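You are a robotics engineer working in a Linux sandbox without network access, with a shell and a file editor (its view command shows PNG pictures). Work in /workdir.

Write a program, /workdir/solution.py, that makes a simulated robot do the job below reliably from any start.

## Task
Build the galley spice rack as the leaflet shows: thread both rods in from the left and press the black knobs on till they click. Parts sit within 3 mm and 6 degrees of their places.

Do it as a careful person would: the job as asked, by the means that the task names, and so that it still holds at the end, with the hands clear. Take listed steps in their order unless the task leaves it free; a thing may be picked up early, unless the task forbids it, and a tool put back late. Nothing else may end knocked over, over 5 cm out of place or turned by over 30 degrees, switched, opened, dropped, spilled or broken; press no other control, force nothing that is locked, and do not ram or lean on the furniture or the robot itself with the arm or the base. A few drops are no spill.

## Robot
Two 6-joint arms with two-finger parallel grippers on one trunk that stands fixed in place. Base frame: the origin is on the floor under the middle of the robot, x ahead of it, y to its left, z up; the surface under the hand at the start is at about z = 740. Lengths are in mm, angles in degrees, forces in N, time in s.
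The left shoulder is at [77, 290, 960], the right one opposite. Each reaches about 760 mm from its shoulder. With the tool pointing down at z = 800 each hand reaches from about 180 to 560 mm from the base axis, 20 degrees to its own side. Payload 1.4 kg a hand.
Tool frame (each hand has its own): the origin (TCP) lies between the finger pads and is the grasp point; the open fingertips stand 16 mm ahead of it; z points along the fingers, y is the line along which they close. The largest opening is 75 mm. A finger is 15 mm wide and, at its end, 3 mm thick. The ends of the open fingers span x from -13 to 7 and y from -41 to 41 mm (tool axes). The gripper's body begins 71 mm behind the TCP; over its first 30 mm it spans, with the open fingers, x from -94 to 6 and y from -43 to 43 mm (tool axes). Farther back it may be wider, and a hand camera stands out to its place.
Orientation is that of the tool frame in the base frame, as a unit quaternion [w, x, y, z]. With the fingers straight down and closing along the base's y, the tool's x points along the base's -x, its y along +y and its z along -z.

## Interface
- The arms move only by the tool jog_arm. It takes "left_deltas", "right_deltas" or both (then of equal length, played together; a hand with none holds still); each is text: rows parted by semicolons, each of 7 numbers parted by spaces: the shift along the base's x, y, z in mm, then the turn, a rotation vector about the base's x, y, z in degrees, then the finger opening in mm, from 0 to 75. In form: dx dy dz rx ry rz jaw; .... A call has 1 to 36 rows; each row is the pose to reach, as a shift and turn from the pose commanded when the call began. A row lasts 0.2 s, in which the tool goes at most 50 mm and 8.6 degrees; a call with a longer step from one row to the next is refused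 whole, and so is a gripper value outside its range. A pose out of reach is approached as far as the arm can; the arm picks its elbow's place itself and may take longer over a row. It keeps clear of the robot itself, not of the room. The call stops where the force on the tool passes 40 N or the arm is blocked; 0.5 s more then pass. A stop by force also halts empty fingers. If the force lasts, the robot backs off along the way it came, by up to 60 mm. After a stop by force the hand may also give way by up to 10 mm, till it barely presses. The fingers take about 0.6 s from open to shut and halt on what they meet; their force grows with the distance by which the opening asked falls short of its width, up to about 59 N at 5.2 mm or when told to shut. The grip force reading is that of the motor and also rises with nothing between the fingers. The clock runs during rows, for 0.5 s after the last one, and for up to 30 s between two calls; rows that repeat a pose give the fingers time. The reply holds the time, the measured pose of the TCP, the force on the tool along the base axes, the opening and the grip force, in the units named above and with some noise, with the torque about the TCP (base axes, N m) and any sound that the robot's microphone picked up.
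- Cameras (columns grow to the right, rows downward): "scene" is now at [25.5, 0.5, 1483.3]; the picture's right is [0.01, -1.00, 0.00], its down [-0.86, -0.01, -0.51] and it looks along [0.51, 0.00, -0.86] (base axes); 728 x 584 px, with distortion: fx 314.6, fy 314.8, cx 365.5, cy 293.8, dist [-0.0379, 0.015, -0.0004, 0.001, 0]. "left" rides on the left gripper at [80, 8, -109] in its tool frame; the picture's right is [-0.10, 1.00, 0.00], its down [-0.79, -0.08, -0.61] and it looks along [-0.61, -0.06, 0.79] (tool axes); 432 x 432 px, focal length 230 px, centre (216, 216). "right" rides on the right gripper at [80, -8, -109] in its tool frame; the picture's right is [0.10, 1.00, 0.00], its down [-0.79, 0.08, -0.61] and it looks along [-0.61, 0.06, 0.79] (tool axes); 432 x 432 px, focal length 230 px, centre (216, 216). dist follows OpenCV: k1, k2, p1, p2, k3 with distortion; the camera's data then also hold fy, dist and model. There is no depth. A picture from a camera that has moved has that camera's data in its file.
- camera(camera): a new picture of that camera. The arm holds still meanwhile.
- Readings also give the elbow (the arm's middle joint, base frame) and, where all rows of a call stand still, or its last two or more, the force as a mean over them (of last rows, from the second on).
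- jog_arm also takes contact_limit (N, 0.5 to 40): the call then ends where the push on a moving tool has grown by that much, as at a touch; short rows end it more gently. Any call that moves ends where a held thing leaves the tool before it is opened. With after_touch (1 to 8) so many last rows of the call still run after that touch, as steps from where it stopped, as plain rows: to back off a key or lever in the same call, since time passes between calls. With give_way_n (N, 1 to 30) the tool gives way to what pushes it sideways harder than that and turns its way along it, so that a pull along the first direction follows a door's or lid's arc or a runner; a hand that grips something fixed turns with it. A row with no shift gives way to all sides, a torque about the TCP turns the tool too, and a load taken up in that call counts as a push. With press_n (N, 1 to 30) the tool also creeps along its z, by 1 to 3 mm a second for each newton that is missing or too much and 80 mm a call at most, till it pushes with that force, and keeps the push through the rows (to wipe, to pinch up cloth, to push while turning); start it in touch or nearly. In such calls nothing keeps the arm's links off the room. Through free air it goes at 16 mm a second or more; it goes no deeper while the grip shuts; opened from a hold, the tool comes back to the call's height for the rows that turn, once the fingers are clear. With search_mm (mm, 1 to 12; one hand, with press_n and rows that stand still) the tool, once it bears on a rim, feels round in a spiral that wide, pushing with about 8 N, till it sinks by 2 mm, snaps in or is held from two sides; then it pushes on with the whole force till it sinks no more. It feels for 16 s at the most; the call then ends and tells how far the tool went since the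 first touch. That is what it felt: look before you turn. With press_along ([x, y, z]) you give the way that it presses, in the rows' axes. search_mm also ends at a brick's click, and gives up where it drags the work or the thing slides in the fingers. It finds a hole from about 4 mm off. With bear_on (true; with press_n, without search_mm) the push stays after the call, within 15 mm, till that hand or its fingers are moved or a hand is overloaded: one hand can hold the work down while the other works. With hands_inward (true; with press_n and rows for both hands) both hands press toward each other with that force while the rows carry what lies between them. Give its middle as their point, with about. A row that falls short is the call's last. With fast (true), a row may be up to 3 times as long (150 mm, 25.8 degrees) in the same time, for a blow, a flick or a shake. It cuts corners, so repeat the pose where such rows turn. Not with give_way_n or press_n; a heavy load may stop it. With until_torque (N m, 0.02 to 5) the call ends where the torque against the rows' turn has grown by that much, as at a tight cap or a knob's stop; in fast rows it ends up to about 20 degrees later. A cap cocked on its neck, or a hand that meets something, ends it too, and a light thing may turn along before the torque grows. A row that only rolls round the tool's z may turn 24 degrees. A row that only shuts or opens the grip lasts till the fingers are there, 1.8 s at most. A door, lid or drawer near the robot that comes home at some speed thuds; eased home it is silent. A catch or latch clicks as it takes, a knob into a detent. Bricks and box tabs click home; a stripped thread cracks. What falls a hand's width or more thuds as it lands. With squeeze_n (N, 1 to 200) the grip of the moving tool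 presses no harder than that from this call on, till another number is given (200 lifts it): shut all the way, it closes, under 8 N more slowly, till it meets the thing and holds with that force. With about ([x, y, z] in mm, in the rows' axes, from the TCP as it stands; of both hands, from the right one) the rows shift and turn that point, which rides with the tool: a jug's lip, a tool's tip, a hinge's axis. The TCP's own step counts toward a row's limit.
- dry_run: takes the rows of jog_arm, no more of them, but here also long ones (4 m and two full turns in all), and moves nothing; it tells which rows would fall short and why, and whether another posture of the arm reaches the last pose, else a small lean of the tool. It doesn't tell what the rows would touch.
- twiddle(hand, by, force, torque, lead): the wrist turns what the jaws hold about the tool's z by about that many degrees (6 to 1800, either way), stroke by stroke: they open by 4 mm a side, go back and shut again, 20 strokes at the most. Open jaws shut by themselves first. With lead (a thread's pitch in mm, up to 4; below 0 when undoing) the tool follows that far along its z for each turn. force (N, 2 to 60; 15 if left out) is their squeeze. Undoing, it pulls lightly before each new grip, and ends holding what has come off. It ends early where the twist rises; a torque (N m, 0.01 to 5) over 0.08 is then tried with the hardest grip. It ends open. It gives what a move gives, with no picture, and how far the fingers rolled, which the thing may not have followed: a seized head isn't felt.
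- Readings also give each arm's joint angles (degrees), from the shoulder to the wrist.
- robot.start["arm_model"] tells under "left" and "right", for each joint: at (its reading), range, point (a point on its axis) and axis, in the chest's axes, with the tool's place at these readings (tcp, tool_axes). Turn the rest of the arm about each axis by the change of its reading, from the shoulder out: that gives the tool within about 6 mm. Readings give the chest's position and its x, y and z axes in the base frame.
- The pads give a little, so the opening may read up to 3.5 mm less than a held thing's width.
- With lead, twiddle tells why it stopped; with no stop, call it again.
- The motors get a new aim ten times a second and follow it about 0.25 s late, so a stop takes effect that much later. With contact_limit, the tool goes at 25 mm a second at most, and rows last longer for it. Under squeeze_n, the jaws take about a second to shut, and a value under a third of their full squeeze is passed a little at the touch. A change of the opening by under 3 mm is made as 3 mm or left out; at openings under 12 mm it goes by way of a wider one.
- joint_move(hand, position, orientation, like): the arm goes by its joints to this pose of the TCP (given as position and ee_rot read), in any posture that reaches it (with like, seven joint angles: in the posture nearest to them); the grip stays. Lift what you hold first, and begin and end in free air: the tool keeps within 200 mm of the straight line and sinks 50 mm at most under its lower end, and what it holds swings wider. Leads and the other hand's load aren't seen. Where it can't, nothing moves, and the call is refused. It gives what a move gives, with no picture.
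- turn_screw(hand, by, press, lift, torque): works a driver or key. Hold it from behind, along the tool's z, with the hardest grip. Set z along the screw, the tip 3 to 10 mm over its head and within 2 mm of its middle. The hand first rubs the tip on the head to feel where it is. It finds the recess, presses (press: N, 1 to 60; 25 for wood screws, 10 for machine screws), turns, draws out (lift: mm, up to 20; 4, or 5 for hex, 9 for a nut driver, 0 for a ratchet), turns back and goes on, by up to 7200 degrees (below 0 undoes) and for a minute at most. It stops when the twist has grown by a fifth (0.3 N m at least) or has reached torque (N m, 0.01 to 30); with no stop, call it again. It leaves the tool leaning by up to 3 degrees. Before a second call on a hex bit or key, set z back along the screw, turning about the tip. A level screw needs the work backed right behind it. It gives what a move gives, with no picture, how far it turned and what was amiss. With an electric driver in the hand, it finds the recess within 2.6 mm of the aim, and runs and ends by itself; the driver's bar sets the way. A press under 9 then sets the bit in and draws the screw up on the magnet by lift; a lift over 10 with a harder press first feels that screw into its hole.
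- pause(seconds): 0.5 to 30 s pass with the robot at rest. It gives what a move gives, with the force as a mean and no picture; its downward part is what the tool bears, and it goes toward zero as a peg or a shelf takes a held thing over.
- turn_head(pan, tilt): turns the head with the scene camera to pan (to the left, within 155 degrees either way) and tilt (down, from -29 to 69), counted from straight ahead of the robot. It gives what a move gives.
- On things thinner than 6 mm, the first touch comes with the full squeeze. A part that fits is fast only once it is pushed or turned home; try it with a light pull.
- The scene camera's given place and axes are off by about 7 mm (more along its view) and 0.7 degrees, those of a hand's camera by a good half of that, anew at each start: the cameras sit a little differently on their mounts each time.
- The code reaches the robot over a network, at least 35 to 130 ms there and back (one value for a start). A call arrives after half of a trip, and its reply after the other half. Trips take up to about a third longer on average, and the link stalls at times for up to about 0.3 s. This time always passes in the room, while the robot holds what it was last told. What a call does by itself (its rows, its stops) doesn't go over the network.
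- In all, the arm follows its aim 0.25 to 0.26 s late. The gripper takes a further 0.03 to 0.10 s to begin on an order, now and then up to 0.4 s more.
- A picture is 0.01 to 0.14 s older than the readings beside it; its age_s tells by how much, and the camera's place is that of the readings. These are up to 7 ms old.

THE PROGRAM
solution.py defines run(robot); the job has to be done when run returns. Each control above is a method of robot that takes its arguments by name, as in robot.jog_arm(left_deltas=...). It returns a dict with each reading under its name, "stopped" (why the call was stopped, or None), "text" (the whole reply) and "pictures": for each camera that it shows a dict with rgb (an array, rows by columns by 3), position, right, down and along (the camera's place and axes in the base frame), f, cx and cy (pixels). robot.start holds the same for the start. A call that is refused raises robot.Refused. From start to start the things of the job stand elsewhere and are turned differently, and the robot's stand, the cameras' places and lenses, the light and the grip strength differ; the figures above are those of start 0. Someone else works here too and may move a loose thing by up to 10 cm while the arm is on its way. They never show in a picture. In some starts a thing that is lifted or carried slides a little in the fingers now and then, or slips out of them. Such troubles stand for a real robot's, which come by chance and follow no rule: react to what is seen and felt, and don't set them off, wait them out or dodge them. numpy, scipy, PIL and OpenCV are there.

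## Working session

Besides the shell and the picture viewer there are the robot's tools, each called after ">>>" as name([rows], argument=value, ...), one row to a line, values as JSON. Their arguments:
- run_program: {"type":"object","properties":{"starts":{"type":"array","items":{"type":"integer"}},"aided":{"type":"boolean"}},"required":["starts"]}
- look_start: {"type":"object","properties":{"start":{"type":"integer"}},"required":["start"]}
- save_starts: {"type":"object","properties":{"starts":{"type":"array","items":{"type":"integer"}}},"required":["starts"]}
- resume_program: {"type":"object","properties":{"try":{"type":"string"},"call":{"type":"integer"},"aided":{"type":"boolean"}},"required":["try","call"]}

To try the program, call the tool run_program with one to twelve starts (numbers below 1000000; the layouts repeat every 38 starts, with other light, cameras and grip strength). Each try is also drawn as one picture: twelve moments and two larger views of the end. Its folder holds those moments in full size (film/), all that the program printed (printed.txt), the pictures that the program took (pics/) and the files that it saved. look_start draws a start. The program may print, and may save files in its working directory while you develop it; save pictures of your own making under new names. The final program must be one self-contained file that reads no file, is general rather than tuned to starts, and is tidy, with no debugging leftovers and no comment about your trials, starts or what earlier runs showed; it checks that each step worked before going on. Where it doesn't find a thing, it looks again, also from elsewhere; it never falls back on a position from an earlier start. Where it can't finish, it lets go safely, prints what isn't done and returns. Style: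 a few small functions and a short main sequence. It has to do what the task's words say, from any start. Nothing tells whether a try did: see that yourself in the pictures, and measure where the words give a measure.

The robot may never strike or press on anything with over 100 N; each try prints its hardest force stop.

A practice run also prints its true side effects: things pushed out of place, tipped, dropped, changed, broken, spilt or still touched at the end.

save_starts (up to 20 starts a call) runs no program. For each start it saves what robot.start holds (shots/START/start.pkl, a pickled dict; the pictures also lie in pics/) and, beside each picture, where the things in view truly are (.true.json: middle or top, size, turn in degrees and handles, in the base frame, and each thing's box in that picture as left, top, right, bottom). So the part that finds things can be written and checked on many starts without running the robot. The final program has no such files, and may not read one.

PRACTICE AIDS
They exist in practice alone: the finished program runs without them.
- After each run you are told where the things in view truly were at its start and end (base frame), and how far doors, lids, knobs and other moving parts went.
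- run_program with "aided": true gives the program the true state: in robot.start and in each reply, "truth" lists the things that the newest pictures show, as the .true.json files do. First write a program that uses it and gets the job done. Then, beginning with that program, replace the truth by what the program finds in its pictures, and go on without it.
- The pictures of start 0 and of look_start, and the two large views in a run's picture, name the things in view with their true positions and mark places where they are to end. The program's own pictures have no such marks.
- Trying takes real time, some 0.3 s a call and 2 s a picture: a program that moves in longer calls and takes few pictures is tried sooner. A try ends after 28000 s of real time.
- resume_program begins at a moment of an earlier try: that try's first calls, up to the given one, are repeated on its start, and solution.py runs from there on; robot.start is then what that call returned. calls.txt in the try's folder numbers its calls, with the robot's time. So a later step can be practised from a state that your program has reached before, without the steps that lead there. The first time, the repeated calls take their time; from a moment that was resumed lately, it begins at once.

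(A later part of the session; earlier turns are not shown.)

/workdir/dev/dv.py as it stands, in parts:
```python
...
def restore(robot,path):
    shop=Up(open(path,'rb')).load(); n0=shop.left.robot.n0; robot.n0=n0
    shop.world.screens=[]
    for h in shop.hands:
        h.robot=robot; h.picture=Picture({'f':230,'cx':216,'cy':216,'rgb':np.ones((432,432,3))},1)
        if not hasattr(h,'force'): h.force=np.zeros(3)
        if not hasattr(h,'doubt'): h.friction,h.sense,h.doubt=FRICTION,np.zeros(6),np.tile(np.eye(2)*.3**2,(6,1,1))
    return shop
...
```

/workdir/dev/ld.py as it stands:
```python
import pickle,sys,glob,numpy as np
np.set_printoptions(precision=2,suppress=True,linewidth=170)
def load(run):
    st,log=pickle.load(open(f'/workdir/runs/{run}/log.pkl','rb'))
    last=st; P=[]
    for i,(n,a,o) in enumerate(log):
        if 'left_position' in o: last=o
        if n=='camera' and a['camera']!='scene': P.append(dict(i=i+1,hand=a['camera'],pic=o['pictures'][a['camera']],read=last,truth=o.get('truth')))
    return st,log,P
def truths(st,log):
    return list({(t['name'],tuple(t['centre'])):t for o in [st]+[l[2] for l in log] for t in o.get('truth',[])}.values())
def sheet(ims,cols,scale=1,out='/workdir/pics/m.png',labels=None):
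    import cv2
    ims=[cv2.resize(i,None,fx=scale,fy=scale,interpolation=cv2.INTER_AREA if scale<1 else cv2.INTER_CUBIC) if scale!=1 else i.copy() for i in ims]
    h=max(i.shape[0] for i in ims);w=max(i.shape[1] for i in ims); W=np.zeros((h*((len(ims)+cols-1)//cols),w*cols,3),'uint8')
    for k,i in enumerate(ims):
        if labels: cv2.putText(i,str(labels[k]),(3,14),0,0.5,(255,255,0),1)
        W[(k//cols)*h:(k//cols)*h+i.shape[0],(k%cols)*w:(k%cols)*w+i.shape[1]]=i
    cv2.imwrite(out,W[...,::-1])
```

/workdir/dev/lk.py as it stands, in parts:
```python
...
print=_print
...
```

```bash
cd /workdir; cat src/l_fit.py src/m_job.py dev/dv.py dev/full.py dev/e19.py
```

```text
# ---------------------------------------------------------------- fitting the parts

LEVEL = NONE = np.zeros(3)


def feel_in(fit, side, end):
    """Dips a corner of the tenon into the slot, slides it to the slot's corner and rights the upright there."""
    way, tilt = np.array([side, end, 1]), np.array([-end, side, 1])
    fit.poise(way * [-2.8, -2.5, 19], tilt * [5, 7, 0], (1, 1.5, 1))
    offset = fit.push((way * [-2.8, -2.5, 14.5], tilt * [5, 7, 0], way * [0, 0, -1]),
                      (way * [0.7, 0.5, 13], tilt * [5, 7, 0], way * [0.8, 0.5, -1]))
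    for k in range(5):
        if k and offset[2] < 11.5:
            return fit.push((offset * [1, 1, 0], LEVEL, [0, 0, -3]))[2] < 3
        if offset[2] > 14.5 and (offset * way)[:2].max() > 3:
            break
        goal, force = way * [0.7, 1.5, offset[2] - 2.5], way * [0.7, 0.9 + 0.25 * k, -1 - 0.3 * k]
        offset = fit.push(*[(goal, tilt * [4, 3, twist * min(k, 2)], force) for twist in (0.8, -0.8, 0)])
    return False


def fit_upright(shop, hand, home):
    for attempt in range(6):
        wanted = carry(inv(shop.base.pose), shop.site)
        side, end = np.where(wanted[:2] < 0, -1, 1) * [(1, 1), (-1, 1), (1, -1)][attempt % 3]
        fit = Fitting(hand, shop.base, home, [4.3 * side, -6 + 19.5 * end, -16])
        hover = fit.tool([0, 0, 26], [-5 * end, 7 * side, 0])
        hand.glide(hover) if attempt else hand.travel(hover)
        fit.watch(shop.base, [1, 1, 0.3, 0, 0, 0.3], 0.6)
        fit.make_room(NONE)
        if feel_in(fit, side, end):
            return settle(shop, hand, home, [0.2, 0.4, 0.2, 0.5, 0.8, 0.4])
        fit.push((fit.offset * [1, 1, 0] + [0, 0, 28], LEVEL, NONE))
        shop.base.loosen([3, 3, 0, 0, 0, 1.5])
    raise Trouble("the upright doesn't go into its slot")


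def fit_board(shop, hand, home):
    """Lowers the board's notches over the uprights, then its upper half into their slots."""
    fit = Fitting(hand, shop.base, home, [0, 0, 30])
    hand.travel(fit.tool([0, 0, 100]))
    for attempt in range(6):
        fit.watch(shop.base, [0.5, 1, 0.2, 0, 1, 3], 0.8)
        fit.make_room(NONE)
        if fit.offset[2] > 85:
            fit.poise([0, 0, 89], within=(0.8, 1.2, 1.5))
            fit.push(([0, 0, 76], LEVEL, NONE), step=2.5)
        if fit.offset[2] < 81:
            hand.glide(fit.tool([0, 0, 52]), 4)
            for aside in (0, 1.2, -1.2):
                fit.poise([0, aside, 47], within=(1.2, 0.5, 1.5))
                if fit.push(([0, aside, 32], LEVEL, NONE))[2] < 36:
                    if fit.push((fit.offset * [1, 1, 0], LEVEL, NONE), step=2.5)[2] > 1.5:
                        fit.push(*[(fit.offset * [1, 1, 0], [twist, twist, 0], [0, 0, -4]) for twist in (1, -1, 0)])
                    if fit.offset[2] < 2.5:
                        return settle(shop, hand, home, [0.4, 0.4, 0.2, 0.5, 0.2, 0.2])
                fit.push((fit.offset * [1, 1, 0] + [0, 0, 48], LEVEL, NONE), step=2.5)
        fit.push((fit.offset * [1, 1, 0] + [0, 0, 100], LEVEL, NONE), step=3)
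        shop.base.loosen([3, 3, 0, 0, 0, 1.5])
    raise Trouble("the back board doesn't go into its slots")


def softness(hand, T, rack):
    """By how many mm a newton the tool gives at a pose: along the rack and, counting less, across it."""
    with hand.imagined(T):
        levers = hand.joint_levers(T[:3, 3]) @ rack.pose[:3, :2]
    return (levers ** 2 / STIFFNESS[:, None]).sum(0) @ [1, 0.4] * 0.18 / np.pi


def pressing_pose(hand, rack, point, start):
    """The stiffest clear pose, in the rack's frame, for pressing along it on a point with the shut fingertips."""
    things = hand.obstacles()
    poses = [hand_down(point, yaw + 90 - 90 * hand.side, pitch) @ turn(0, 0, spin)
             for yaw in range(-30, 31, 10) for pitch in range(45, 86, 5) for spin in range(-180, 180, 15)]
    poses = [G @ shift(-np.clip(G[0, :3] * 60 * hand.side, [-6.8, -2.8, 16], [6.8, 2.8, 16])) for G in poses]
    near, far = (rack.pose @ shift(x, 0, 0) for x in (0, start - 20 * hand.side))
    poses = [G for G in poses if min(hand.leeway(near @ G), hand.leeway(far @ G)) > 5]
    walls = [thing for thing in things if thing[0] not in (ROD, KNOB)]
    for G in sorted(poses, key=lambda G: softness(hand, near @ G, rack)):
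        if hand.clearance(far @ G, things, 0) > 12 and hand.clearance(near @ G @ shift(0, 0, -12), walls, 0) > 6:
            return G
    raise NoWay(f"the {hand.name} hand can't press on the rack")


def presser(hand, rack, point, start):
    """Brings the shut fingertips to just before a thing that is to be pressed from an offset to a point."""
    G = pressing_pose(hand, rack, point, start)
    fit = Fitting(hand, rack, G, carry(inv(G), point))
    LOG.append(('say', 'presser', softness(hand, rack.pose @ fit.home, rack), show(fit.home)))
    hand.travel(fit.tool([start - 20 * hand.side, 0, 14]), 0)
    hand.look()
    hand.glide(fit.tool([start - 15 * hand.side, 0, 0]), 3)
    fit.poise([start - 6 * hand.side, 0, 0], within=(3, 2, 2))
    return fit


def press(fits, force):
    """Two hands press toward each other along the rack, and a little downward. True if something snaps in."""
    paths = {}
    for fit in fits:
        push = fit.place[:3, :3] @ [force * fit.hand.side, 0, -force * 0.12]
        paths[fit.hand] = fit.hand.pushing([(fit.tool(fit.offset * [1, 0, 0]), push)], fit.tip, 1.5)
    rows = max(map(len, paths.values()))
    drive({hand: path + path[-1:] * (rows - len(path)) for hand, path in paths.items()})
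    LOG.append(('say', 'press', force, *[f.offset.round(1) for f in fits]))
    return "snap" in fits[0].hand.reply["text"]


def thread(fit, goal):
    """Pushes a rod on to an offset, and circles its tip where it catches."""
    x = fit.push(([goal, 0, 0], LEVEL, NONE), step=2.5)[0]
    for radius in (1.5, 2.5, 3.5, 4.5):
        if x > goal - 5:
            break
        if fit.push(*[([x, y, z], LEVEL, [0.8, 0, 0]) for y, z in ring(radius, n=12)])[0] > x + 2:
            x = fit.push(([goal, 0, 0], LEVEL, NONE), step=2.5)[0]
    return x > goal - 5


def fit_rod(shop, hand, home):
    """Threads a rod through two uprights, which is as far as the fingers on its shaft allow."""
    fit = Fitting(hand, shop.base, home, [113.5, 0, 0])
    hand.travel(fit.tool([-240, 0, 0]))
    for attempt in range(4):
        fit.watch(shop.base, [0.1, 1, 1, 0, 1, 1], 1.8)
        park(hand.other)
        fit.poise([-227, 0, 0], within=(1.5, 0.7, 0.7))
        if all(thread(fit, x) for x in (-214, -200, -128, -114, -100, -65)):
            rod, start = hand.load, fit.offset[0]
            rod.attach(None)
            rod.found = True
            shop.base.loosen([8, 3, 0, 0, 0, 1.5])
            let_go(hand, 30)
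            hand.look()
            start = (inv(shop.base.pose) @ rod.pose)[0, 3] - home[0, 3]
            rod.put(shift(start, 0, 0) @ home, [3, 0.5, 0.5, 0, 0.3, 0.3], shop.base)
            return
        fit.push(([-240, 0, 0], LEVEL, NONE), step=3)
        shop.base.loosen([4, 2, 0, 0, 0, 1.5])
    raise Trouble("the rod doesn't go through the uprights")


def push_home(shop, rod, home):
    """Pushes a threaded rod's head up to the first upright."""
    hand = shop.left
    fit = presser(hand, shop.base, carry(home, [-113.5, 0, 0]), rod.local[0, 3] - home[0, 3])
    for _ in range(4):
        fit.push(([1, 0, 0], LEVEL, NONE), step=2.5)
        rod.put(shift(fit.offset[0], 0, 0) @ home, [3, 0.5, 0.5, 0, 0.3, 0.3], shop.base)
        shop.base.loosen([5, 2, 0, 0, 0, 1.5])
        hand.look()
        LOG.append(('say', 'rod at', fit.offset, rod.local[:3, 3]))
        if fit.offset[0] > -2.5:
            rod.put(home, [1, 0.4, 0.4, 0, 0.2, 0.2], shop.base)
            fit.push(([-25, 0, 0], LEVEL, NONE), step=4)
            return
    fit.push((fit.offset - [25, 0, 0], LEVEL, NONE), step=4)
    raise Trouble("the rod doesn't go home")


def press_on(back, fit):
    """Presses harder and harder until the knob snaps on, unless it is not on its pin or a finger slips."""
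    for force in range(5, 36, 3):
        snapped = press([back, fit], force)
        apart, aside = fit.offset[0] - back.offset[0], np.abs([*back.offset[1:], *fit.offset[1:]]).max()
        if snapped or (force > 10 and apart > 5) or apart < -9 or aside > 7:
            break
    return press([back, fit], 0) or snapped


def fit_knob(shop, hand, home):
    """Holds the knob still before the rod's pin. The other hand slides the rack up to it and backs the rod's head."""
    base, fit = shop.base, Fitting(hand, shop.base, home, [10, 0, 0])
    hand.travel(fit.tool([30, 0, 0]))
    for attempt in range(6):
        fit.watch(base, [0.2, 1, 1, 0, 0.1, 0.1], 1.3)
        back = presser(hand.other, base, [-109.5, *home[1:3, 3]], 0)
        back.push((NONE, LEVEL, [0.5, 0, 0]))
        fit.line_up([13.5, 0.3, 0], (1.3, 0.5, 0.5))
        slid = back.push(([6, 0, 0], LEVEL, [2.3, 0, 0]))[0]
        base.local = base.local @ shift(slid, 0, 0)
        base.loosen([2, 1, 0, 0, 0, 0.7])
        for eye in shop.hands:
            eye.look()
        snapped = press_on(back, fit)
        back.push((back.offset - [25, 0, 0], LEVEL, NONE), step=4)
        if not snapped:
            fit.push((fit.offset + [22, 0, 0], LEVEL, NONE), step=3)
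        base.loosen([10, 4, 0, 0, 0, 2])
        hand.look()
        if snapped or fit.offset[0] < 3:
            hand.load.put(home, [1, 0.5, 0.5, 3, 1, 1], base)
            return let_go(hand, 38)
    raise Trouble("the knob doesn't snap on")


def settle(shop, hand, home, play):
    """Lets go of a part and makes sure by sight that it sits at its home."""
    part = hand.load
    shop.base.local = shop.base.local @ shift((inv(shop.base.pose) @ part.pose @ inv(home))[:3, 3] * [1, 1, 0])
    shop.base.loosen([2, 2, 0, 0, 0, 1.5])
    part.put(home, [1, 1, 2, 2, 2, 1.5], shop.base)
    let_go(hand, hand.hold_grip.jaw)
    seen = hand.other.look().get(part) or hand.look().get(part)
    seen = seen or view(hand, part.middle, (220, 320), lambda T: 0).get(part)
    miss = step_of(inv(home) @ part.local)
    LOG.append(('say', 'seated', miss))
    if not seen:
        raise Lost(part)
    if np.abs(miss).max() > 3:
        raise Trouble(f"the {part.name} doesn't sit at its place")
    shop.world.fuse(shop.base, part, home, np.diag(1 / np.square(play)))


def fetch(shop, parts, home, fitters):
    """Gets one of these parts into a hand that can fit it. Gives that hand and the part's home on the rack."""
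    parts = [part for part in parts if part not in shop.fitted]
    for _ in range(6):
        hand = next((hand for hand in shop.hands if hand.load), None)
        if hand is None:
            (_, hand, grip), part = max(((best_way(shop, part, shop.base.pose @ home, fitters), part) for part in parts), key=lambda c: c[0][0])
            LOG.append(('say', 'take', part.name, hand.name, _, show(grip.pose)))
            park(hand.other)
            take(hand, part, grip)
            continue
        things = hand.obstacles()
        score, P = best_fit(hand, hand.load.shape, inv(hand.load.local), shop.base.pose @ home, things)
        if score > 0 and hand in fitters and hand.hold_grip.fits:
            return hand, inv(shop.base.pose) @ P
        LOG.append(('say', 'regrip', score))
        set_down(hand) if hand.load.shape is KNOB else hand_over(hand, shop.base.pose @ home)
    raise Trouble("no grip was found")


# ---------------------------------------------------------------- the job

def add(shop, parts, home, fitters, fit):
    hand, home = fetch(shop, parts, home, fitters)
    part = hand.load
    fit(shop, hand, home)
    shop.fitted.append(part)


def hole(shop, slot, height):
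    """The frame of an upright's hole, at the height where a rod rests in it, in the base's axes."""
    upright = min(shop.uprights, key=lambda upright: abs(upright.local[0, 3] - slot))
    return shift(0, *carry(upright.local, [0, -28, height - 0.7])[1:])


def steps(shop):
    """What is to be done, in the leaflet's order."""
    yield "find the parts", lambda: survey(shop)
    yield "slide the base into place", lambda: place_base(shop)
    for x in SLOTS[::-1]:
        yield "set an upright", lambda: add(shop, shop.uprights, shift(x, 0, 18), shop.hands, fit_upright)
    yield "slide in the back board", lambda: add(shop, [shop.board], shift(0, 28, 18), shop.hands, fit_board)
    for z in (28, 60):
        yield "thread a rod", lambda: add(shop, shop.rods, shift(4, 0, 0) @ hole(shop, -100, z), [shop.left], fit_rod)
        yield "push the rod home", lambda: push_home(shop, shop.fitted[-1], shift(4, 0, 0) @ hole(shop, -100, z))
    for z in (28, 60):
        yield "press a knob on", lambda: add(shop, shop.knobs, hole(shop, 100, z) @ standing(116, 0, 180, 0), [shop.right], fit_knob)


def recover(shop, trouble):
    """Takes stock after a mishap."""
    lost = [trouble.body.lead] if isinstance(trouble, Lost) else []
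    for hand in shop.hands:
        hand.relax()
        if hand.load and hand.width < 3:
            lost.append(hand.load)
            hand.load.attach(None)
            hand.load = None
    for body in lost:
        find_again(shop, body)


def build(shop):
    for name, step in steps(shop):
        for attempt in range(5):
            try:
                step()
                break
            except Trouble as trouble:
                print(f"{name}: {trouble}")
                recover(shop, trouble)
        else:
            return
        LOG.append(('step', name, shop))
    for hand in shop.hands:
        park(hand)


# ================================================================ development harness
import pickle, time, sys, os, traceback
np.set_printoptions(precision=2,suppress=True,linewidth=170)
class Rec:
    def __init__(s,r): s.r=r; s.start=r.start; s.log=[]; s.Refused=r.Refused; s.truth={}; s.n0=0
    def __getstate__(s): return {'n0':s.n0+len(s.log)}
    def __setstate__(s,d): s.__dict__.update(d)
    def __getattr__(s,n):
        f=getattr(s.r,n)
        def g(**k):
            o=f(**k); s.log.append((n,k,o))
            if o.get('stopped'): print('   STOP',s.n,n,o['stopped'])
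            for l in o['text'].split('\n'):
                if 'out of reach' in l or 'fall short' in l or 'leant' in l or 'sound' in l or 'hear' in l or 'click' in l or 'thud' in l: print('   SOUND',s.n,l[:150])
            return o
        return g
    @property
    def n(s): return s.n0+len(s.log)
    def save(s): open('n0','w').write(str(s.n0)); pickle.dump((s.start,s.log),open('log.pkl','wb'))
def overlay(rgb,pic,C,W,s=2):
    im=cv2.resize(rgb,None,fx=s,fy=s,interpolation=cv2.INTER_CUBIC)
    for b in W.known():
        v=View(pic,C,b.pose,*W.scene([b]))
        for p,ba,o in zip((v.uv+.5)*s-.5,v.bare,v.outline): cv2.circle(im,(int(round(p[0]*8)),int(round(p[1]*8))),5,(0,255,0) if ba else (0,255,255) if o else (255,0,255),-1,cv2.LINE_AA,3)
    return im
_look=Hand.look; LOUD=[1]
def look(s,*a,**k):
    flush(); os.makedirs('ov',exist_ok=True); Pk(open(f'ov/{s.robot.n+1:03d}.pkl','wb')).dump(s); o=_look(s,*a,**k); pickle.dump(s.robot.log[-1][2]['pictures'][s.name],open(f'ov/{s.robot.n:03d}.shot','wb'))
    LOG[:]=[l for l in LOG if LOUD[0]>1 or (LOUD[0] and l[0]!='gripper' and l[3]>(90 if l[2]>.5 else 25) or l[0] in LOUD[1:])]; LOG and (print(f'  look {s.robot.n} {s.name[0]}',end=' '), flush(True))
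    cv2.imwrite(f'ov/{s.robot.n:03d}.jpg',overlay(s.robot.log[-1][2]['pictures'][s.name]['rgb'],s.picture,s.camera.pose,s.world)[:700,:,::-1],[1,92])
    return o
Hand.look=look
def fmt(l):
    if l[0]=='search': return f'    search {l[1]}{l[2][:4]}'
    if l[0]=='poise': return f'[poise {l[1]} {l[2].round(1)}]'
    if l[0]=='say': return '['+' '.join(str(np.round(x,2)) if not isinstance(x,str) else x for x in l[1:])+']'
    return f'{l[0][:9]}{"*" if l[1]>1 else ""}:{l[2]:.2f}/{l[3]:.0f}/{np.linalg.norm(l[4][:3]):.1f}'
OUT=[]
_print=print
def print(*a,**k): _print(*a,**k,file=open('log.txt','a'))
def flush(force=False):
    LOG[:]=[l for l in LOG if LOUD[0]>1 or not (l[0]=='say' and l[1]=='push' or l[0]=='poise' and l[1]<8)]
    if LOG or force: print(' '.join(map(fmt,LOG)).replace('np.float64',''))
    del LOG[:]
SHAPES={k:v for k,v in globals().items() if isinstance(v,Shape)}
class Pk(pickle.Pickler):
    def persistent_id(s,o):
        if isinstance(o,Shape):
            for k,v in SHAPES.items():
                if v is o: return ('S',k)
        if isinstance(o,Grip): return ('G',tuple(o))
        if isinstance(o,Picture) or (isinstance(o,np.ndarray) and o.ndim==3 and o.dtype==np.uint8): return ('N',None)
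        if isinstance(o,type) and o.__name__ in ('Workshop','World','Hand','Body','Rec','Shape'): return ('S',o.__name__)
class Up(pickle.Unpickler):
    def persistent_load(s,p): return globals()[p[1]] if p[0]=='S' else Grip(*p[1]) if p[0]=='G' else None
def checkpoint(shop,name):
    flush(); print(f'== {name} at call {shop.left.robot.n} t={shop.left.reply["t"]} cpu={time.process_time():.0f}')
    for h in shop.hands: h.reply={k:v for k,v in h.reply.items() if k!='pictures'}
    Pk(open(f'ck_{name}.pkl','wb')).dump(shop)
def restore(robot,path):
    shop=Up(open(path,'rb')).load(); n0=shop.left.robot.n0; robot.n0=n0
    shop.world.screens=[]
    for h in shop.hands:
        h.robot=robot; h.picture=Picture({'f':230,'cx':216,'cy':216,'rgb':np.ones((432,432,3))},1)
        if not hasattr(h,'force'): h.force=np.zeros(3)
        if not hasattr(h,'doubt'): h.friction,h.sense,h.doubt=FRICTION,np.zeros(6),np.tile(np.eye(2)*.3**2,(6,1,1))
    return shop
def show(T): return np.r_[T[:3,3],rotvec(T)]
def truth(shop,name):
    o=shop.left.robot.camera(camera='scene'); return [(t['centre'],t['yaw'],t['tilt']) for t in o.get('truth',[]) if name in t['name']]
def run(robot):
    robot=Rec(robot)
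    try: main(robot)
    except Exception: flush(); print(traceback.format_exc()); _print(traceback.format_exc()[-600:])
    finally: flush(); robot.save()

def st(h,tag,ref,body=None,point=None):
    flush(); b=body or h.load; T=inv(ref)@b.pose
    print(tag,h.robot.n,'part',np.r_[carry(T,[0,0,0] if point is None else point),rotvec(T)].round(1),'F',h.reply[h.name+'_wrist_force'],'w',h.width)
def tr(shop):
    o=shop.left.robot.camera(camera='scene').get('truth')
    if o: print('  T',[(t['name'][-4:],[int(v) for v in t['centre']]) for t in o if any(k in t['name'] for k in ('end knob','guard','base','rack ')) and t['centre'][0]<345])
def play(shop,first=0):
    for k,(name,step) in enumerate(steps(shop)):
        if k<first: continue
        for attempt in range(4):
            try:
                step(); break
            except Trouble as trouble:
                flush(); [p(f"!! {k} {name} @{shop.left.robot.n}: {trouble}") for p in (print,_print)]; checkpoint(shop,f'{k}x{attempt}')
                recover(shop,trouble)
        else: return
        checkpoint(shop,str(k))
    for hand in shop.hands: park(hand)
    _print('ALL DONE')
def main(robot):
    LOUD[:]=[0]; shop=Workshop(robot); play(shop); tr(shop)
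```

```bash
cd /workdir; for s in 4 3; do echo "=== $s"; cut -c1-330 runs/064_start$s/log.txt; done
```

```text
=== 4
    search base[((0.8), (0.83), 225), ((0.74), (0.77), 227), ((0.8), (0.83), 225)]
    search rod rest[((0.67), (0.72), 123), ((0.67), (0.72), 123), ((0.06), (0.06), 128), ((0.06), (0.07), 129)]
    search knob[((0.49), (0.82), 15), ((0.57), (0.85), 20), ((0.55), (0.87), 17), ((0.55), (0.87), 17)]
    search knob[((0.62), (0.91), 22), ((0.62), (0.91), 22), ((0.61), (0.9), 22), ((0.61), (0.9), 22)]
    search upright holder[((0.69), (0.72), 219), ((0.69), (0.72), 219), ((0.42), (0.43), 244), ((0.38), (0.4), 249)]
    search board holder[((0.57), (0.6), 194), ((0.57), (0.59), 199), ((0.14), (0.15), 215), ((0.57), (0.59), 198)]
== 0 at call 75 t=150.2 cpu=19
[slide 25 22 right [-111.2   -6.    21. ] [290. -60. 744.  -0.  -0. -90.]]
[slide 4 3 left [-111.2   -6.    21. ] [290. -60. 744.   0.   0. -90.]]
== 1 at call 115 t=247.3 cpu=37
[take upright left 9.21 [   0.     -6.     72.   -122.05  122.05   10.68]]
[regrip -1000.0]
!! 2 set an upright @126: the upright can't be handed over
== 2x0 at call 126 t=271.9 cpu=39
[regrip -1000.0]
!! 2 set an upright @128: the upright can't be handed over
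== 2x1 at call 128 t=274.4 cpu=39
[regrip -1000.0]
!! 2 set an upright @130: the upright can't be handed over
== 2x2 at call 130 t=276.8 cpu=39
[regrip -1000.0]
!! 2 set an upright @132: the upright can't be handed over
== 2x3 at call 132 t=279.3 cpu=39
  T [('base', [315, -68, 749])]
=== 3
    search base[((0.88), (0.94), 153), ((0.82), (0.88), 153), ((0.88), (0.94), 153), ((0.83), (0.88), 154)]
    search rod rest[((0.29), (0.33), 95), ((0.08), (0.09), 90), ((0.14), (0.16), 90), ((0.31), (0.34), 94)]
    search rod rest[((0.7), (0.78), 83), ((0.7), (0.78), 82), ((0.3), (0.34), 80), ((0.7), (0.78), 85)]
    search knob[((0.58), (0.89), 19), ((0.56), (0.86), 18), ((0.53), (0.8), 19), ((0.21), (0.32), 19)]
    search knob[((0.38), (0.68), 13), ((0.45), (0.87), 11), ((0.43), (0.81), 11), ((0.17), (0.44), 6)]
    search upright holder[((0.78), (0.81), 238), ((0.45), (0.46), 251)]
    search board holder[((0.76), (0.8), 210), ((0.46), (0.48), 230), ((0.63), (0.66), 197), ((0.63), (0.66), 215)]
== 0 at call 82 t=167.7 cpu=18
[slide 27 14 right [-111.2   -6.    21. ] [280.   0. 744.   0.   0. -90.]]
[slide 14 13 right [111.2  -6.   21. ] [290. -20. 744.   0.   0. -90.]]
[poise 8 [-0.4 -0.8  2. ]]
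[poise 8 [-0.4 -1.5 -0.9]]
== 1 at call 139 t=292.6 cpu=37
[take upright left 20.11 [   0.     -6.     72.   -122.05  122.05   10.68]]
[doubt 0.75]
[doubt 0.46] [at [-1.5 -0.1 11.2] [ 4.8 -6.7 -0. ]] [at [-3.6 -2.3  8.5] [ 3.3 -2.9 -0.2]] [at [-5.1 -2.9  0.4] [-0.1  0.4 -0.6]]
[seated [ 0.3   0.52 -0.   -0.05 -0.33  0.37]]
== 2 at call 172 t=367.5 cpu=44
[take upright left 27.98 [   0.     -6.     72.   -127.28  127.28    0.  ]]
[doubt 0.8]
[doubt 0.53] [at [ 0.2  1.2 10.5] [ 5.3 -7.2 -0.1]] [at [-1.8 -0.6  8.4] [ 3.9 -3.7 -0.2]] [at [-1.3  0.8  0.4] [ 0.3 -0.3 -0.4]]
[seated [-0.08  0.45  0.04 -0.16 -0.09 -0.  ]]
== 3 at call 200 t=424.4 cpu=50
[take upright left 17.52 [   0.     -6.     72.   -127.28  127.28    0.  ]]
[doubt 0.81]
[doubt 0.52] [at [-0.2  1.2 10.5] [ 4.9 -6.9  0. ]] [at [-0.9 -1.4  8.9] [ 4.2 -3.3 -0.4]] [at [-0.7 -0.2  0.4] [ 0.2  0.2 -0.4]]
[seated [ 0.08  0.62  0.57 -0.05 -0.05 -0.21]]
== 4 at call 231 t=487.6 cpu=56
[take back board right 12.36 [  40.     -0.     74.   -147.45    0.    103.24]]
[regrip -1000.0]
[doubt 1.18]
[doubt 0.47] [at [ 0.1 -0.5 76.1] [ 0.2 -0.1 -0.1]] [at [ 0.1  0.9 31.5] [ 0.   0.3 -0.1]] [at [ 0.5  1.5 -0.6] [-0.1  0.1 -0. ]]
[seated [-0.44  0.51  0.45  0.49 -0.16 -0.16]]
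== 5 at call 287 t=608.6 cpu=63
[take rod right 7.26 [ -0.    -2.5    4.33   0.   173.87  46.59]]
[regrip -1000.0]
[doubt 11.99]
[doubt 3.63]
[doubt 2.07]
[doubt 1.74] [at [-215.7    0.7    1.6] [ 0.3 -0.2  0.4]] [at [-201.3   -0.3    0.1] [0.3 0.1 0.1]] [at [-128.6   -0.6   -0.7] [0.2 0.1 0.1]] [at [-116.4   -2.3   -1.4] [-0.1  0.2 -0.3]] [at [-100.6   -1.3   -0.5] [0.1 0.3 0.1]] [at [-67.9  -1.2  -0.4] [-0.2  0.2  0.1]]
== 6 at call 346 t=751.5 cpu=76
[presser 3.29 [-126.08  -24.46   50.45  153.56  -27.08   71.61]]
[at [1.  2.6 0.1] [ 0.6  0.1 -0.4]]
[rod at [-1.7   1.96  1.84] [  4.96 -27.52  45.37]] [at [-22.4   1.    1.6] [ 0.2  0.5 -0.1]]
== 7 at call 356 t=782.4 cpu=78
[take rod right -2.84 [ -92.     -4.33    2.5  -120.      0.      0.  ]]
[regrip -1000.0]
!! 8 thread a rod @367: the rod can't be handed over
== 8x0 at call 367 t=808.6 cpu=80
[regrip -1000.0]
!! 8 thread a rod @369: the rod can't be handed over
== 8x1 at call 369 t=811.2 cpu=81
[regrip -1000.0]
!! 8 thread a rod @371: the rod can't be handed over
== 8x2 at call 371 t=813.8 cpu=81
[regrip -1000.0]
!! 8 thread a rod @373: the rod can't be handed over
== 8x3 at call 373 t=816.5 cpu=81
  T [('base', [291, -16, 749]), ('ight', [292, -16, 792]), ('ight', [308, -114, 792]), ('ight', [276, 82, 793]), ('oard', [320, -12, 801]), (' rod', [265, -24, 785])]
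```

```bash
cd /workdir; cat dev/fake.py dev/lk.py dev/ov.py dev/ed.py; ls runs/064_start4 | head -40
```

```text
# offline: a shop with the true layout and a perfect dummy robot
import sys,pickle,glob,time
src=''.join(open(f).read() for f in sorted(glob.glob('/workdir/src/[a-y]_*.py')))
exec(src); np.set_printoptions(precision=1,suppress=True,linewidth=170)
def show(T): return np.r_[T[:3,3],rotvec(T)]
LAY=pickle.load(open('/workdir/dev/layouts.pkl','rb'))
class R: start=pickle.load(open('/workdir/runs/015_start0/log.pkl','rb'))[0]
def fake(n):
    shop=Workshop(R); ts=LAY[n]; g=lambda k:[t for t in ts if k in t['name']]
    def put(b,c,yaw,z=TABLE): b.local=standing(c[0],c[1],yaw,z); b.found=True
    put(shop.base,g('base')[0]['centre'],g('base')[0]['yaw'])
    for h,k,off in zip(shop.holders,('rack upright','rack back','rod'),(7,0,0)):
        yaw=g(k)[0]['yaw']; c=np.mean([t['centre'] for t in g(k)],0)-turn(0,0,yaw)[:3,1]*off; put(h,c,yaw)
    for b,t in zip(shop.knobs,g('end knob')): put(b,t['centre'],t['yaw'],TABLE+9.5)
    for h in shop.hands: h.turn_to(h.angles(hand_down([240,370*h.side,1010]))); h.wish=h.q
    fence(shop)
    return shop
# offline access to saved looks: h,pic=saved(run,idx)
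import sys,pickle,glob,time
exec(''.join(open(f).read() for f in sorted(glob.glob('/workdir/src/[a-y]_*.py')))+open('/workdir/dev/dv.py').read())
print=_print
def saved(run,i):
    d=glob.glob(f'/workdir/runs/{run}*')[-1] if '/' not in run else run
    h=Up(open(f'{d}/ov/{i:03d}.pkl','rb')).load(); h.shot=pickle.load(open(f'{d}/ov/{i:03d}.shot','rb'))
    h.picture=Picture(h.shot,h.tint); h.world.screens=h.other.parts(h.other.q)[1:4]; return h
def looks(run): return sorted(int(f[-8:-5]) for f in glob.glob(f'/workdir/runs/{run}*/ov/*.shot'))
def body(h,name,k=0): return [b for b in h.world.bodies if b.name==name][k]
def zoom(h,b,T=None,s=4,half=110):
    T=b.pose if T is None else T; v=View(h.picture,h.camera.pose,T,*h.world.scene([b])); c=np.clip(np.median(v.uv,0).astype(int),half,432-half)-half
    im=cv2.resize(h.shot['rgb'][c[1]:c[1]+2*half,c[0]:c[0]+2*half],None,fx=s,fy=s,interpolation=cv2.INTER_CUBIC)
    uv=v.uv+v.normal*(v.outline*OUTLINE_BIAS[v.stuff])[:,None]
    miss,worth=h.picture.find_edges(v.stuff,uv,v.normal,v.outline,v.bare,1); f=worth*np.exp(-.5*(miss/.7)**2)
    for p,g,w in zip((v.uv-c+.5)*s-.5,f,worth): cv2.circle(im,(int(p[0]*8),int(p[1]*8)),9,(0,255,0) if g>.6 else (0,128,255) if w<.5 else (255,0,0),-1,cv2.LINE_AA,3)
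    return im
def sheet(ims): cv2.imwrite('/workdir/pics/m.png',np.hstack(ims)[...,::-1])
import sys,glob; sys.path.insert(0,'/workdir/dev')
from ld import *
import cv2
run=sorted(glob.glob(f'/workdir/runs/{sys.argv[1]}*'))[-1]; sc=float(sys.argv[2]); I=sys.argv[3:]
ims=[]
for i in I:
    raw=i.endswith('r'); n=int(i.rstrip('r'))
    if raw:
        st,log=pickle.load(open(run+'/log.pkl','rb')); n0=int(open(run+'/n0').read()) if glob.glob(run+'/n0') else 0
        ims.append(cv2.resize(list(log[n-1-n0][2]['pictures'].values())[0]['rgb'],None,fx=2,fy=2,interpolation=cv2.INTER_CUBIC)[:620])
    else: ims.append(cv2.imread(f'{run}/ov/{n:03d}.jpg')[:620,:,::-1])
sheet(ims,2 if sc>.7 else 3,sc,labels=I)
def sub(f,old,new,cnt=1):
    f='/workdir/src/'+f; s=open(f).read(); assert old in s,(f,old); open(f,'w').write(s.replace(old,new,cnt))
def cut(f,a,b,new):
    f='/workdir/src/'+f; s=open(f).read(); i=s.index(a); j=s.index(b,i) if b else len(s); open(f,'w').write(s[:i]+new+s[j:])
calls.txt
ck_0.pkl
ck_1.pkl
ck_2x0.pkl
ck_2x1.pkl
ck_2x2.pkl
ck_2x3.pkl
film
film.png
log.pkl
log.txt
n0
ov
pics
printed.txt
solution.py
```

```bash
cd /workdir; for s in 1 2; do echo "=== $s"; cut -c1-330 runs/064_start$s/log.txt | tail -n +7; done
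```

```text
=== 1
== 0 at call 79 t=169.1 cpu=19
[slide 23 11 right [111.2  -6.   21. ] [280. -20. 744.   0.   0. -90.]]
[poise 8 [ 2.2 -0.4  0.6]]
[slide 13 12 right [111.2  -6.   21. ] [290. -20. 744.   0.   0. -90.]]
[slide 13 12 right [111.2  -6.   21. ] [290. -20. 744.   0.   0. -90.]]
== 1 at call 147 t=321.7 cpu=43
[take upright left 20.66 [   0.     -6.     72.   -122.05  122.05   10.68]]
[doubt 0.81]
[doubt 0.45] [at [-0.2 -0.4 13.7] [ 5.2 -7.2  0.1]] [at [-2.9 -4.  11.5] [ 3.5 -3.1 -0.1]] [at [-4.7 -4.  -0.5] [ 0.5  0.2 -0.2]]
[seated [ 0.25  0.62  0.2  -0.15 -0.28  0.4 ]]
== 2 at call 185 t=400.8 cpu=50
[take upright left 32.87 [   0.     -6.     72.   -127.28  127.28    0.  ]]
[doubt 0.91]
[doubt 0.48] [at [ 3.7  0.6 16.1] [ 5.4 -7.8 -0.2]] [at [-1.2 -2.1 15.4] [ 3.6 -3.4  0.1]] [at [-0.7 -0.8 15.6] [ 3.7 -3.4  0.1]] [at [-0.6 -1.3 15.6] [ 3.7 -3.3 -0.1]] [at [-0.3 -1.6 15.8] [ 3.7 -3.1 -0.1]] [at [-0.4 -2.2 15.8] [ 3.6 -3.   0.1]] [at [ 1.  -2.7 28. ] [ 0.1 -0.  -0.2]]
[doubt 0.83]
!! 3 set an upright @216: the right camera can't get a view
== 3x0 at call 216 t=471.9 cpu=61
[doubt 0.84]
[doubt 0.44] [at [-0.5  1.1 12.7] [ 5.4 -6.9  0.1]] [at [-1.4 -3.  11.3] [ 3.6 -3.5 -0.1]] [at [-2.8 -2.3 -0.5] [0.3 0.2 0. ]]
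[seated [ 0.16  0.46  0.27 -0.27 -0.38 -0.11]]
== 3 at call 234 t=510.6 cpu=67
[take upright left 32.79 [   0.     -6.     72.   -127.28  127.28    0.  ]]
[doubt 0.96]
[doubt 0.5] [at [ 1.7 -1.2 16.7] [ 5.1 -7.5 -0.1]] [at [-6.4 -9.3 16.3] [ 2.7 -2.4 -0.3]] [at [ -7.  -10.   28.1] [ 0.1  0.1 -0.1]]
[doubt 0.86]
!! 4 set an upright @260: the right camera can't get a view
== 4x0 at call 260 t=560.7 cpu=76
[doubt 0.86]
[doubt 0.48] [at [ 2.   2.8 15.7] [ 5.6 -7.8  0.2]] [at [-0.6 -1.2 14.5] [ 4.  -3.8  0.5]] [at [-0.1  0.1 14.8] [ 4.  -3.7  0.5]] [at [-5.  -5.8 11. ] [ 3.1 -2.8  0.7]] [at [-5.1 -4.8 -0.1] [ 0.4 -0.6  0.8]]
[seated [-0.14  0.39  0.23 -0.05  0.07 -0.25]]
== 4 at call 279 t=602.6 cpu=81
[take back board left 28.79 [ -40.      0.     74.   -178.46    0.     23.49]]
[doubt 1.77]
!! 5 slide in the back board @300: the right camera can't get a view
== 5x0 at call 300 t=646.1 cpu=87
[doubt 1.65]
!! 5 slide in the back board @305: the right camera can't get a view
== 5x1 at call 305 t=653.6 cpu=90
[doubt 1.59]
!! 5 slide in the back board @310: the right camera can't get a view
== 5x2 at call 310 t=661.0 cpu=94
[doubt 1.58]
[doubt 0.48] [at [ 1.5 -0.6 78.3] [-0.   0.2 -0.1]] [at [ 0.1  1.1 34.7] [-0.1  0.1  0.1]] [at [0.5 1.  6.1] [-0.2  0.4  0.1]] [at [-0.4  0.8 -0.8] [-0.  0.  0.]]
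[seated [-0.03 -0.24  0.32  0.02  0.18  0.11]]
== 5 at call 339 t=720.2 cpu=99
[take rod right 12.87 [   0.     -1.29    4.83 -165.      0.      0.  ]]
[poise 8 [0.5 1.9 0.7]] [regrip -1000.0]
!! 6 thread a rod @373: the rod is not between the fingers
== 6x0 at call 373 t=790.2 cpu=104
   SOUND 376 right hand would fall short: row 5, 6, 7, 8, 9, 10, 11, 12, 13, 14, 15, 16, 17, 18, 19, 20, 21, 22 (row 5: the arm can't take that pose from this post
[regrip -1000.0]
[doubt 8.94]
[doubt 2.09]
[doubt 1.72] [poise 8 [-0.2  0.2 -0.7]] [at [-217.1    0.9   -2.2] [-0.2 -0.2 -0.4]] [at [-206.9   -2.8   -1.6] [-0.4 -1.   0.5]] [at [-208.2   -2.4   -2. ] [-0.3 -0.5  0.3]] [at [-207.7   -1.2   -0.4] [-0.1 -0.4  0.2]] [at [-205.1    0.5    2.5] [-0.8  0.6 -0.1]] [at [-205.6    0.4    4.5] [-0.8  0.7  0.5]] [at [-238.3    0.5  
[doubt 8.3]
[doubt 1.8] [at [-216.2    2.6   -1.9] [ 0.4 -0.3 -0.1]] [at [-206.9   -3.2   -2.7] [-0.2 -1.1  0.4]] [at [-208.4   -1.6   -2.3] [-0.  -0.5  0.3]] [at [-207.9   -0.4   -1. ] [-0.1 -0.2  0.2]] [at [-206.2   -2.     3.8] [-0.5  0.5  0.6]] [at [-207.2   -1.1    4.1] [-0.6  0.6  0.7]] [at [-238.6    0.3    2.2] [0.3 0.7 0.1]]
[doubt 8.11]
[doubt 1.85]
[doubt 1.6] [at [-216.7    1.6   -1.4] [ 0.5 -0.4  0.4]] [at [-205.3   -4.2   -4.1] [ 0.4 -1.3  1.1]] [at [-205.7   -2.8   -1.2] [ 0.1 -0.6  0.6]] [at [-205.1   -3.     0.1] [-0.1 -0.2  0.7]] [at [-204.7   -0.5    1.1] [-0.4 -0.   0.6]] [at [-204.7    1.8    0.4] [-0.2 -0.2  0.7]] [at [-237.6    1.     1.5] [ 0.1  0.4 -0. ]]
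[doubt 7.99]
   SOUND 471 left hand out of reach, approached as far as the arm can: row 5 (row 5: joint 6 at its end (1 is at the shoulder); short by 4.0 mm and 1.0 degrees)
   SOUND 472 left hand out of reach, approached as far as the arm can: row 7 (row 7: joint 6 at its end (1 is at the shoulder); short by 4.0 mm and 1.0 degrees)
   SOUND 473 left hand out of reach, approached as far as the arm can: row 3 (row 3: joint 6 at its end (1 is at the shoulder); short by 4.0 mm and 0.0 degrees)
   SOUND 474 left hand out of reach, approached as far as the arm can: row 2 (row 2: joint 6 at its end (1 is at the shoulder); short by 4.0 mm and 1.0 degrees)
   SOUND 475 left hand out of reach, approached as far as the arm can: row 3 (row 3: joint 6 at its end (1 is at the shoulder); short by 4.0 mm and 1.0 degrees)
   SOUND 476 left hand out of reach, approached as far as the arm can: row 3 (row 3: joint 6 at its end (1 is at the shoulder); short by 4.0 mm and 1.0 degrees)
   SOUND 477 left hand out of reach, approached as far as the arm can: row 3 (row 3: joint 6 at its end (1 is at the shoulder); short by 4.0 mm and 1.0 degrees)
[doubt 1.65] [at [-213.7    1.1    0.9] [0.2 0.3 0.1]] [at [-201.2   -0.7    1.9] [-0.1  0.1  0.1]] [at [-130.4   -0.9    1.6] [ 0.1 -0.   0.3]] [at [-115.    -0.8    2.1] [0.3 0.2 0.3]] [at [-103.7   -0.4    1.2] [-0.4  0.  -0. ]] [at [-100.4   -1.3    2.7] [-0.5  0.3  0.3]] [at [-96.6   3.7   5.2] [-0.1  0.4  0.3]] [at [-95.  
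!! 6 thread a rod @479: the rod doesn't go through the uprights
== 6x1 at call 479 t=1086.4 cpu=120
[doubt 8.13]
   SOUND 505 left hand out of reach, approached as far as the arm can: row 2 (row 2: joint 4 at its end (1 is at the shoulder); short by 5.0 mm and 1.0 degrees)
[doubt 1.56] [at [-215.5   -1.9   -2. ] [ 0.3 -0.5  0.5]] [at [-204.1   -4.8   -0.5] [-0.  -0.6  1. ]] [at [-130.2   -6.2   -0.5] [-0.1 -0.9  0.8]] [at [-116.3   -6.6   -0.4] [-0.  -1.   0.9]] [at [-103.    -6.3   -0.1] [-0.5 -1.1  0.6]] [at [-69.4  -7.8  -0.3] [-0.6 -1.1  0.9]]
!! 6 thread a rod @505: the left arm was stopped on its way
== 6x2 at call 505 t=1142.1 cpu=122
[take rod left 30.65 [ -93.29    2.41   -4.18  -22.22   45.22 -168.77]]
!! 6 thread a rod @514: the rod is not where it was
== 6x3 at call 514 t=1166.5 cpu=126
    search rod[((0.06), (0.11), 13), ((0.06), (0.07), 29), ((0.05), (0.06), 24), ((0.06), (0.1), 17)]
    search rod[((0.1), (0.13), 51), ((0.1), (0.14), 23), ((0.17), (0.2), 45), ((0.14), (0.17), 46)]
    search rod[((0.27), (0.31), 69), ((0.22), (0.24), 85), ((0.14), (0.23), 16), ((0.28), (0.33), 60)]
    search rod[((0.03), (0.07), 6), ((0.09), (0.18), 9), ((0.05), (0.11), 8), ((0.07), (0.15), 10)]
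    search rod[((0.1), (0.15), 20), ((0.09), (0.15), 18), ((0.1), (0.22), 9), ((0.15), (0.19), 37)]
    search rod[((0.18), (0.23), 31), ((0.09), (0.12), 33), ((0.12), (0.16), 35), ((0.1), (0.13), 34)]
    search rod[((0.08), (0.1), 38), ((0.07), (0.09), 40), ((0.36), (0.45), 39), ((0.07), (0.09), 28)]
  T [('base', [321, -58, 749]), ('ight', [295, 38, 792]), ('ight', [321, -58, 792]), (' rod', [273, 13, 785])]
=== 2
== 0 at call 77 t=150.4 cpu=17
[slide 19 17 right [-111.2   -6.    21. ] [280.   0. 744.  -0.  -0. -90.]]
== 1 at call 100 t=205.1 cpu=30
[take upright left 21.09 [   0.     -6.     72.   -127.28  127.28    0.  ]]
[doubt 0.93]
[doubt 0.57] [at [-1.1  1.  13.6] [ 5.  -7.1  0.2]] [at [-1.6 -2.8 12.7] [ 3.4 -3.4  0.2]] [at [-1.1 -1.4 12.9] [ 3.5 -3.4  0.2]] [at [-3.4 -3.9 10.3] [ 3.  -3.  -0.2]] [at [-4.5 -3.2 -0. ] [ 0.1 -0.1 -0. ]]
[seated [ 0.99 -0.4   1.84 -0.27  0.26  0.01]]
== 2 at call 132 t=274.4 cpu=36
[take upright left 18.49 [   0.     -6.     72.   -127.28  127.28    0.  ]]
[doubt 0.85]
[doubt 0.57] [at [ 1.1  1.8 15.9] [ 5.4 -7.5  0.1]] [at [-1.7 -1.4 15.4] [ 4.  -3.5 -0.3]] [at [-1.6 -0.3 15.5] [ 3.9 -3.1  0.4]] [at [-2.  -0.3 15.5] [ 4.2 -3.2 -0.1]] [at [-1.5 -0.8 15.6] [ 4.2 -3.  -0.1]] [at [-1.6 -2.  15.2] [ 3.9 -3.   0. ]] [at [-0.   0.1 30.2] [ 0.4 -0.5 -0.1]]
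[doubt 0.77]
!! 3 set an upright @163: the right camera can't get a view
== 3x0 at call 163 t=342.7 cpu=46
[doubt 0.78]
[doubt 0.47] [at [ 0.8  0.9 15.4] [ 5.  -7.5 -0. ]] [at [-1.3 -1.6 15. ] [ 3.7 -3.7 -0.3]] [at [-0.9 -0.6 15.2] [ 3.7 -3.4  0.3]] [at [-1.4 -0.6 15.2] [ 3.7 -3.4 -0.1]] [at [-1.5 -1.2 15.1] [ 3.7 -3.2 -0.1]] [at [-1.7 -1.3 14.9] [ 3.8 -3.3  0. ]] [at [-1.8  1.1 29.8] [ 0.1 -0.3  0.1]]
[doubt 0.75]
!! 3 set an upright @185: the right camera can't get a view
== 3x1 at call 185 t=393.0 cpu=55
[doubt 0.74]
[doubt 0.46] [at [ 0.2  2.3 15.4] [ 5.6 -7.3  0. ]] [at [-1.  -1.6 15.1] [ 4.  -3.7 -0.2]] [at [-1.4 -0.5 15.2] [ 3.9 -3.5  0.2]] [at [-1.1 -0.5 15. ] [ 3.9 -3.2  0.1]] [at [-1.3 -1.2 15. ] [ 4.  -3.2  0.1]] [at [-1.6 -1.2 14.8] [ 3.9 -3.1 -0. ]] [at [-1.8 -1.1 28.4] [-0.1 -0.1  0. ]]
[doubt 0.73]
[doubt 0.46] [at [-0.3 -0.2 15.1] [ 4.9  6.8 -0.3]] [at [ 2.2  0.4 15.3] [ 4.4  3.1 -0.2]] [at [ 1.5  0.5 15.4] [ 4.4  2.9 -0.2]] [at [ 2.2 -0.3 15.3] [ 4.1  2.7 -0.3]] [at [ 2.2 -0.4 15.3] [ 4.2  2.6 -0.2]] [at [ 1.4 -1.2 15.3] [ 3.9  2.8 -0.4]] [at [ 0.9 -1.1 28.6] [ 0.   0.2 -0.1]]
[doubt 0.88]
[doubt 0.44] [at [-0.3  2.6 12. ] [-4.7 -6.9 -0.4]] [at [-0.4  2.4  9.5] [-4.  -3.5  0. ]] [at [0.4 2.3 0.5] [-0.3 -0.1 -0.1]]
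[seated [-0.27  0.83 -0.1  -0.07 -0.12  0.07]]
== 3 at call 233 t=511.2 cpu=69
[take upright left 29.36 [   0.     -6.     72.   -122.05  122.05   10.68]]
[doubt 0.8]
[doubt 0.51] [at [-0.   1.5 15.9] [ 5.4 -7.1  0.3]] [at [-0.5 -0.6 15.1] [ 4.4 -3.3 -0.1]] [at [-1.8 -0.1 14.9] [ 4.3 -3.2  0.3]] [at [-2.3 -4.1 12.2] [ 3.5 -2.9  0.6]] [at [-3.9 -7.3  8.8] [ 2.9 -2.7  0.7]] [at [-3.  -9.2  0.9] [-0.2 -0.4  0.7]]
[seated [ 0.06  0.78  0.25  0.09  0.06 -0.07]]
== 4 at call 266 t=581.2 cpu=76
[take back board left -0.76 [-70.   0.  74.   0. 135.   0.]]
[doubt 1.3]
[doubt 0.42] [at [ 1.  -0.5 77.2] [ 0.1 -0.1 -0.2]] [at [ 1.3 -0.3 39.9] [-0.1 -0.2  0.1]] [at [ 0.4 -4.3 45. ] [-0.8 -0.1 -0. ]] [at [ 1.1  1.  33.9] [-0.2 -0.1 -0.1]] [at [1.5 0.5 1.6] [-0.2 -0.1 -0.1]] [at [-0.4  0.9 -0.6] [-0.2  0.4  0.2]]
[seated [ 0.08  0.57  0.39 -0.28 -0.02  0.09]]
== 5 at call 301 t=655.4 cpu=81
[take rod right 6.52 [   0.     -2.5     4.33 -150.      0.      0.  ]]
[regrip -1000.0]
!! 6 thread a rod @318: the rod is not where it was
== 6x0 at call 318 t=700.1 cpu=84
    search rod[((0.07), (0.09), 24), ((0.13), (0.18), 29), ((0.14), (0.19), 28), ((0.08), (0.11), 26)]
    search rod[]
    search rod[((0.13), (0.17), 37), ((0.13), (0.16), 43)]
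    search rod[]
    search rod[((0.35), (0.41), 67)]
[regrip -1000.0]
!! 6 thread a rod @341: the rod can't be handed over
== 6x1 at call 341 t=750.7 cpu=96
[regrip -1000.0]
!! 6 thread a rod @343: the rod can't be handed over
== 6x2 at call 343 t=754.2 cpu=96
[regrip -1000.0]
!! 6 thread a rod @345: the rod can't be handed over
== 6x3 at call 345 t=757.2 cpu=97
  T [('base', [278, -10, 749]), ('ight', [253, -107, 792]), ('ight', [279, -11, 792]), ('ight', [305, 86, 792]), ('oard', [306, -18, 801]), (' rod', [226, -374, 1006])]
```

```bash
cd /workdir; sed -n 205,220p runs/064_start1/calls.txt | cut -c1-200; sed -n 293,312p runs/064_start1/calls.txt | cut -c1-200
cat > dev/ck.py <<'E'
# offline: load a checkpoint with a dummy robot
exec(open('/workdir/dev/lk.py').read())
class Dummy:
    n=0; n0=0
    def dry_run(s,**k): return {'text':'ok'}
def ck(run,name):
    d=glob.glob(f'/workdir/runs/{run}*')[-1]
    return restore(Dummy(),f'{d}/ck_{name}.pkl')
def calls(run):
    d=glob.glob(f'/workdir/runs/{run}*')[-1]; n0=int(open(d+'/n0').read())
    return {n0+i+1:c for i,c in enumerate(pickle.load(open(d+'/log.pkl','rb'))[1])}
E
cat > /tmp/a.py <<'E'
exec(open('/workdir/dev/ck.py').read())
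C=calls('064_start1')
for i in list(range(210,217))+list(range(296,311)):
    n,k,o=C[i]; print(i,n,list(k),o['text'][:260].replace('\n',' | ') if n=='dry_run' else '')
E
python3 /tmp/a.py
```

```text
205 443.5 s jog_arm
206 445.1 s jog_arm
207 446.7 s jog_arm
208 449.6 s jog_arm
209 453.2 s jog_arm
210 456.0 s jog_arm
211 459.6 s jog_arm
212 463.1 s jog_arm
213 466.7 s jog_arm
214 469.9 s jog_arm
215 471.9 s jog_arm
216 471.9 s camera
217 477.5 s jog_arm
218 478.7 s jog_arm
219 478.8 s dry_run
220 481.6 s jog_arm
293 628.7 s jog_arm
294 630.2 s jog_arm
295 631.6 s jog_arm
296 635.2 s jog_arm
297 635.6 s dry_run
298 641.0 s jog_arm
299 646.1 s jog_arm
300 646.2 s camera
301 650.8 s jog_arm
302 652.0 s jog_arm
303 652.0 s dry_run
304 653.6 s jog_arm
305 653.7 s camera
306 658.2 s jog_arm
307 659.4 s jog_arm
308 659.5 s dry_run
309 661.0 s jog_arm
310 661.1 s camera
311 665.5 s jog_arm
312 666.7 s jog_arm
210 jog_arm ['left_deltas'] 
211 jog_arm ['left_deltas'] 
212 jog_arm ['left_deltas'] 
213 jog_arm ['left_deltas'] 
214 jog_arm ['left_deltas'] 
215 jog_arm ['left_deltas'] 
216 camera ['camera'] 
296 jog_arm ['left_deltas'] 
297 dry_run ['left_deltas'] every row is in reach
298 jog_arm ['left_deltas'] 
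299 jog_arm ['left_deltas'] 
300 camera ['camera'] 
301 jog_arm ['left_deltas'] 
302 jog_arm ['right_deltas'] 
303 dry_run ['left_deltas'] every row is in reach
304 jog_arm ['left_deltas'] 
305 camera ['camera'] 
306 jog_arm ['left_deltas'] 
307 jog_arm ['right_deltas'] 
308 dry_run ['left_deltas'] every row is in reach
309 jog_arm ['left_deltas'] 
310 camera ['camera'] 
```

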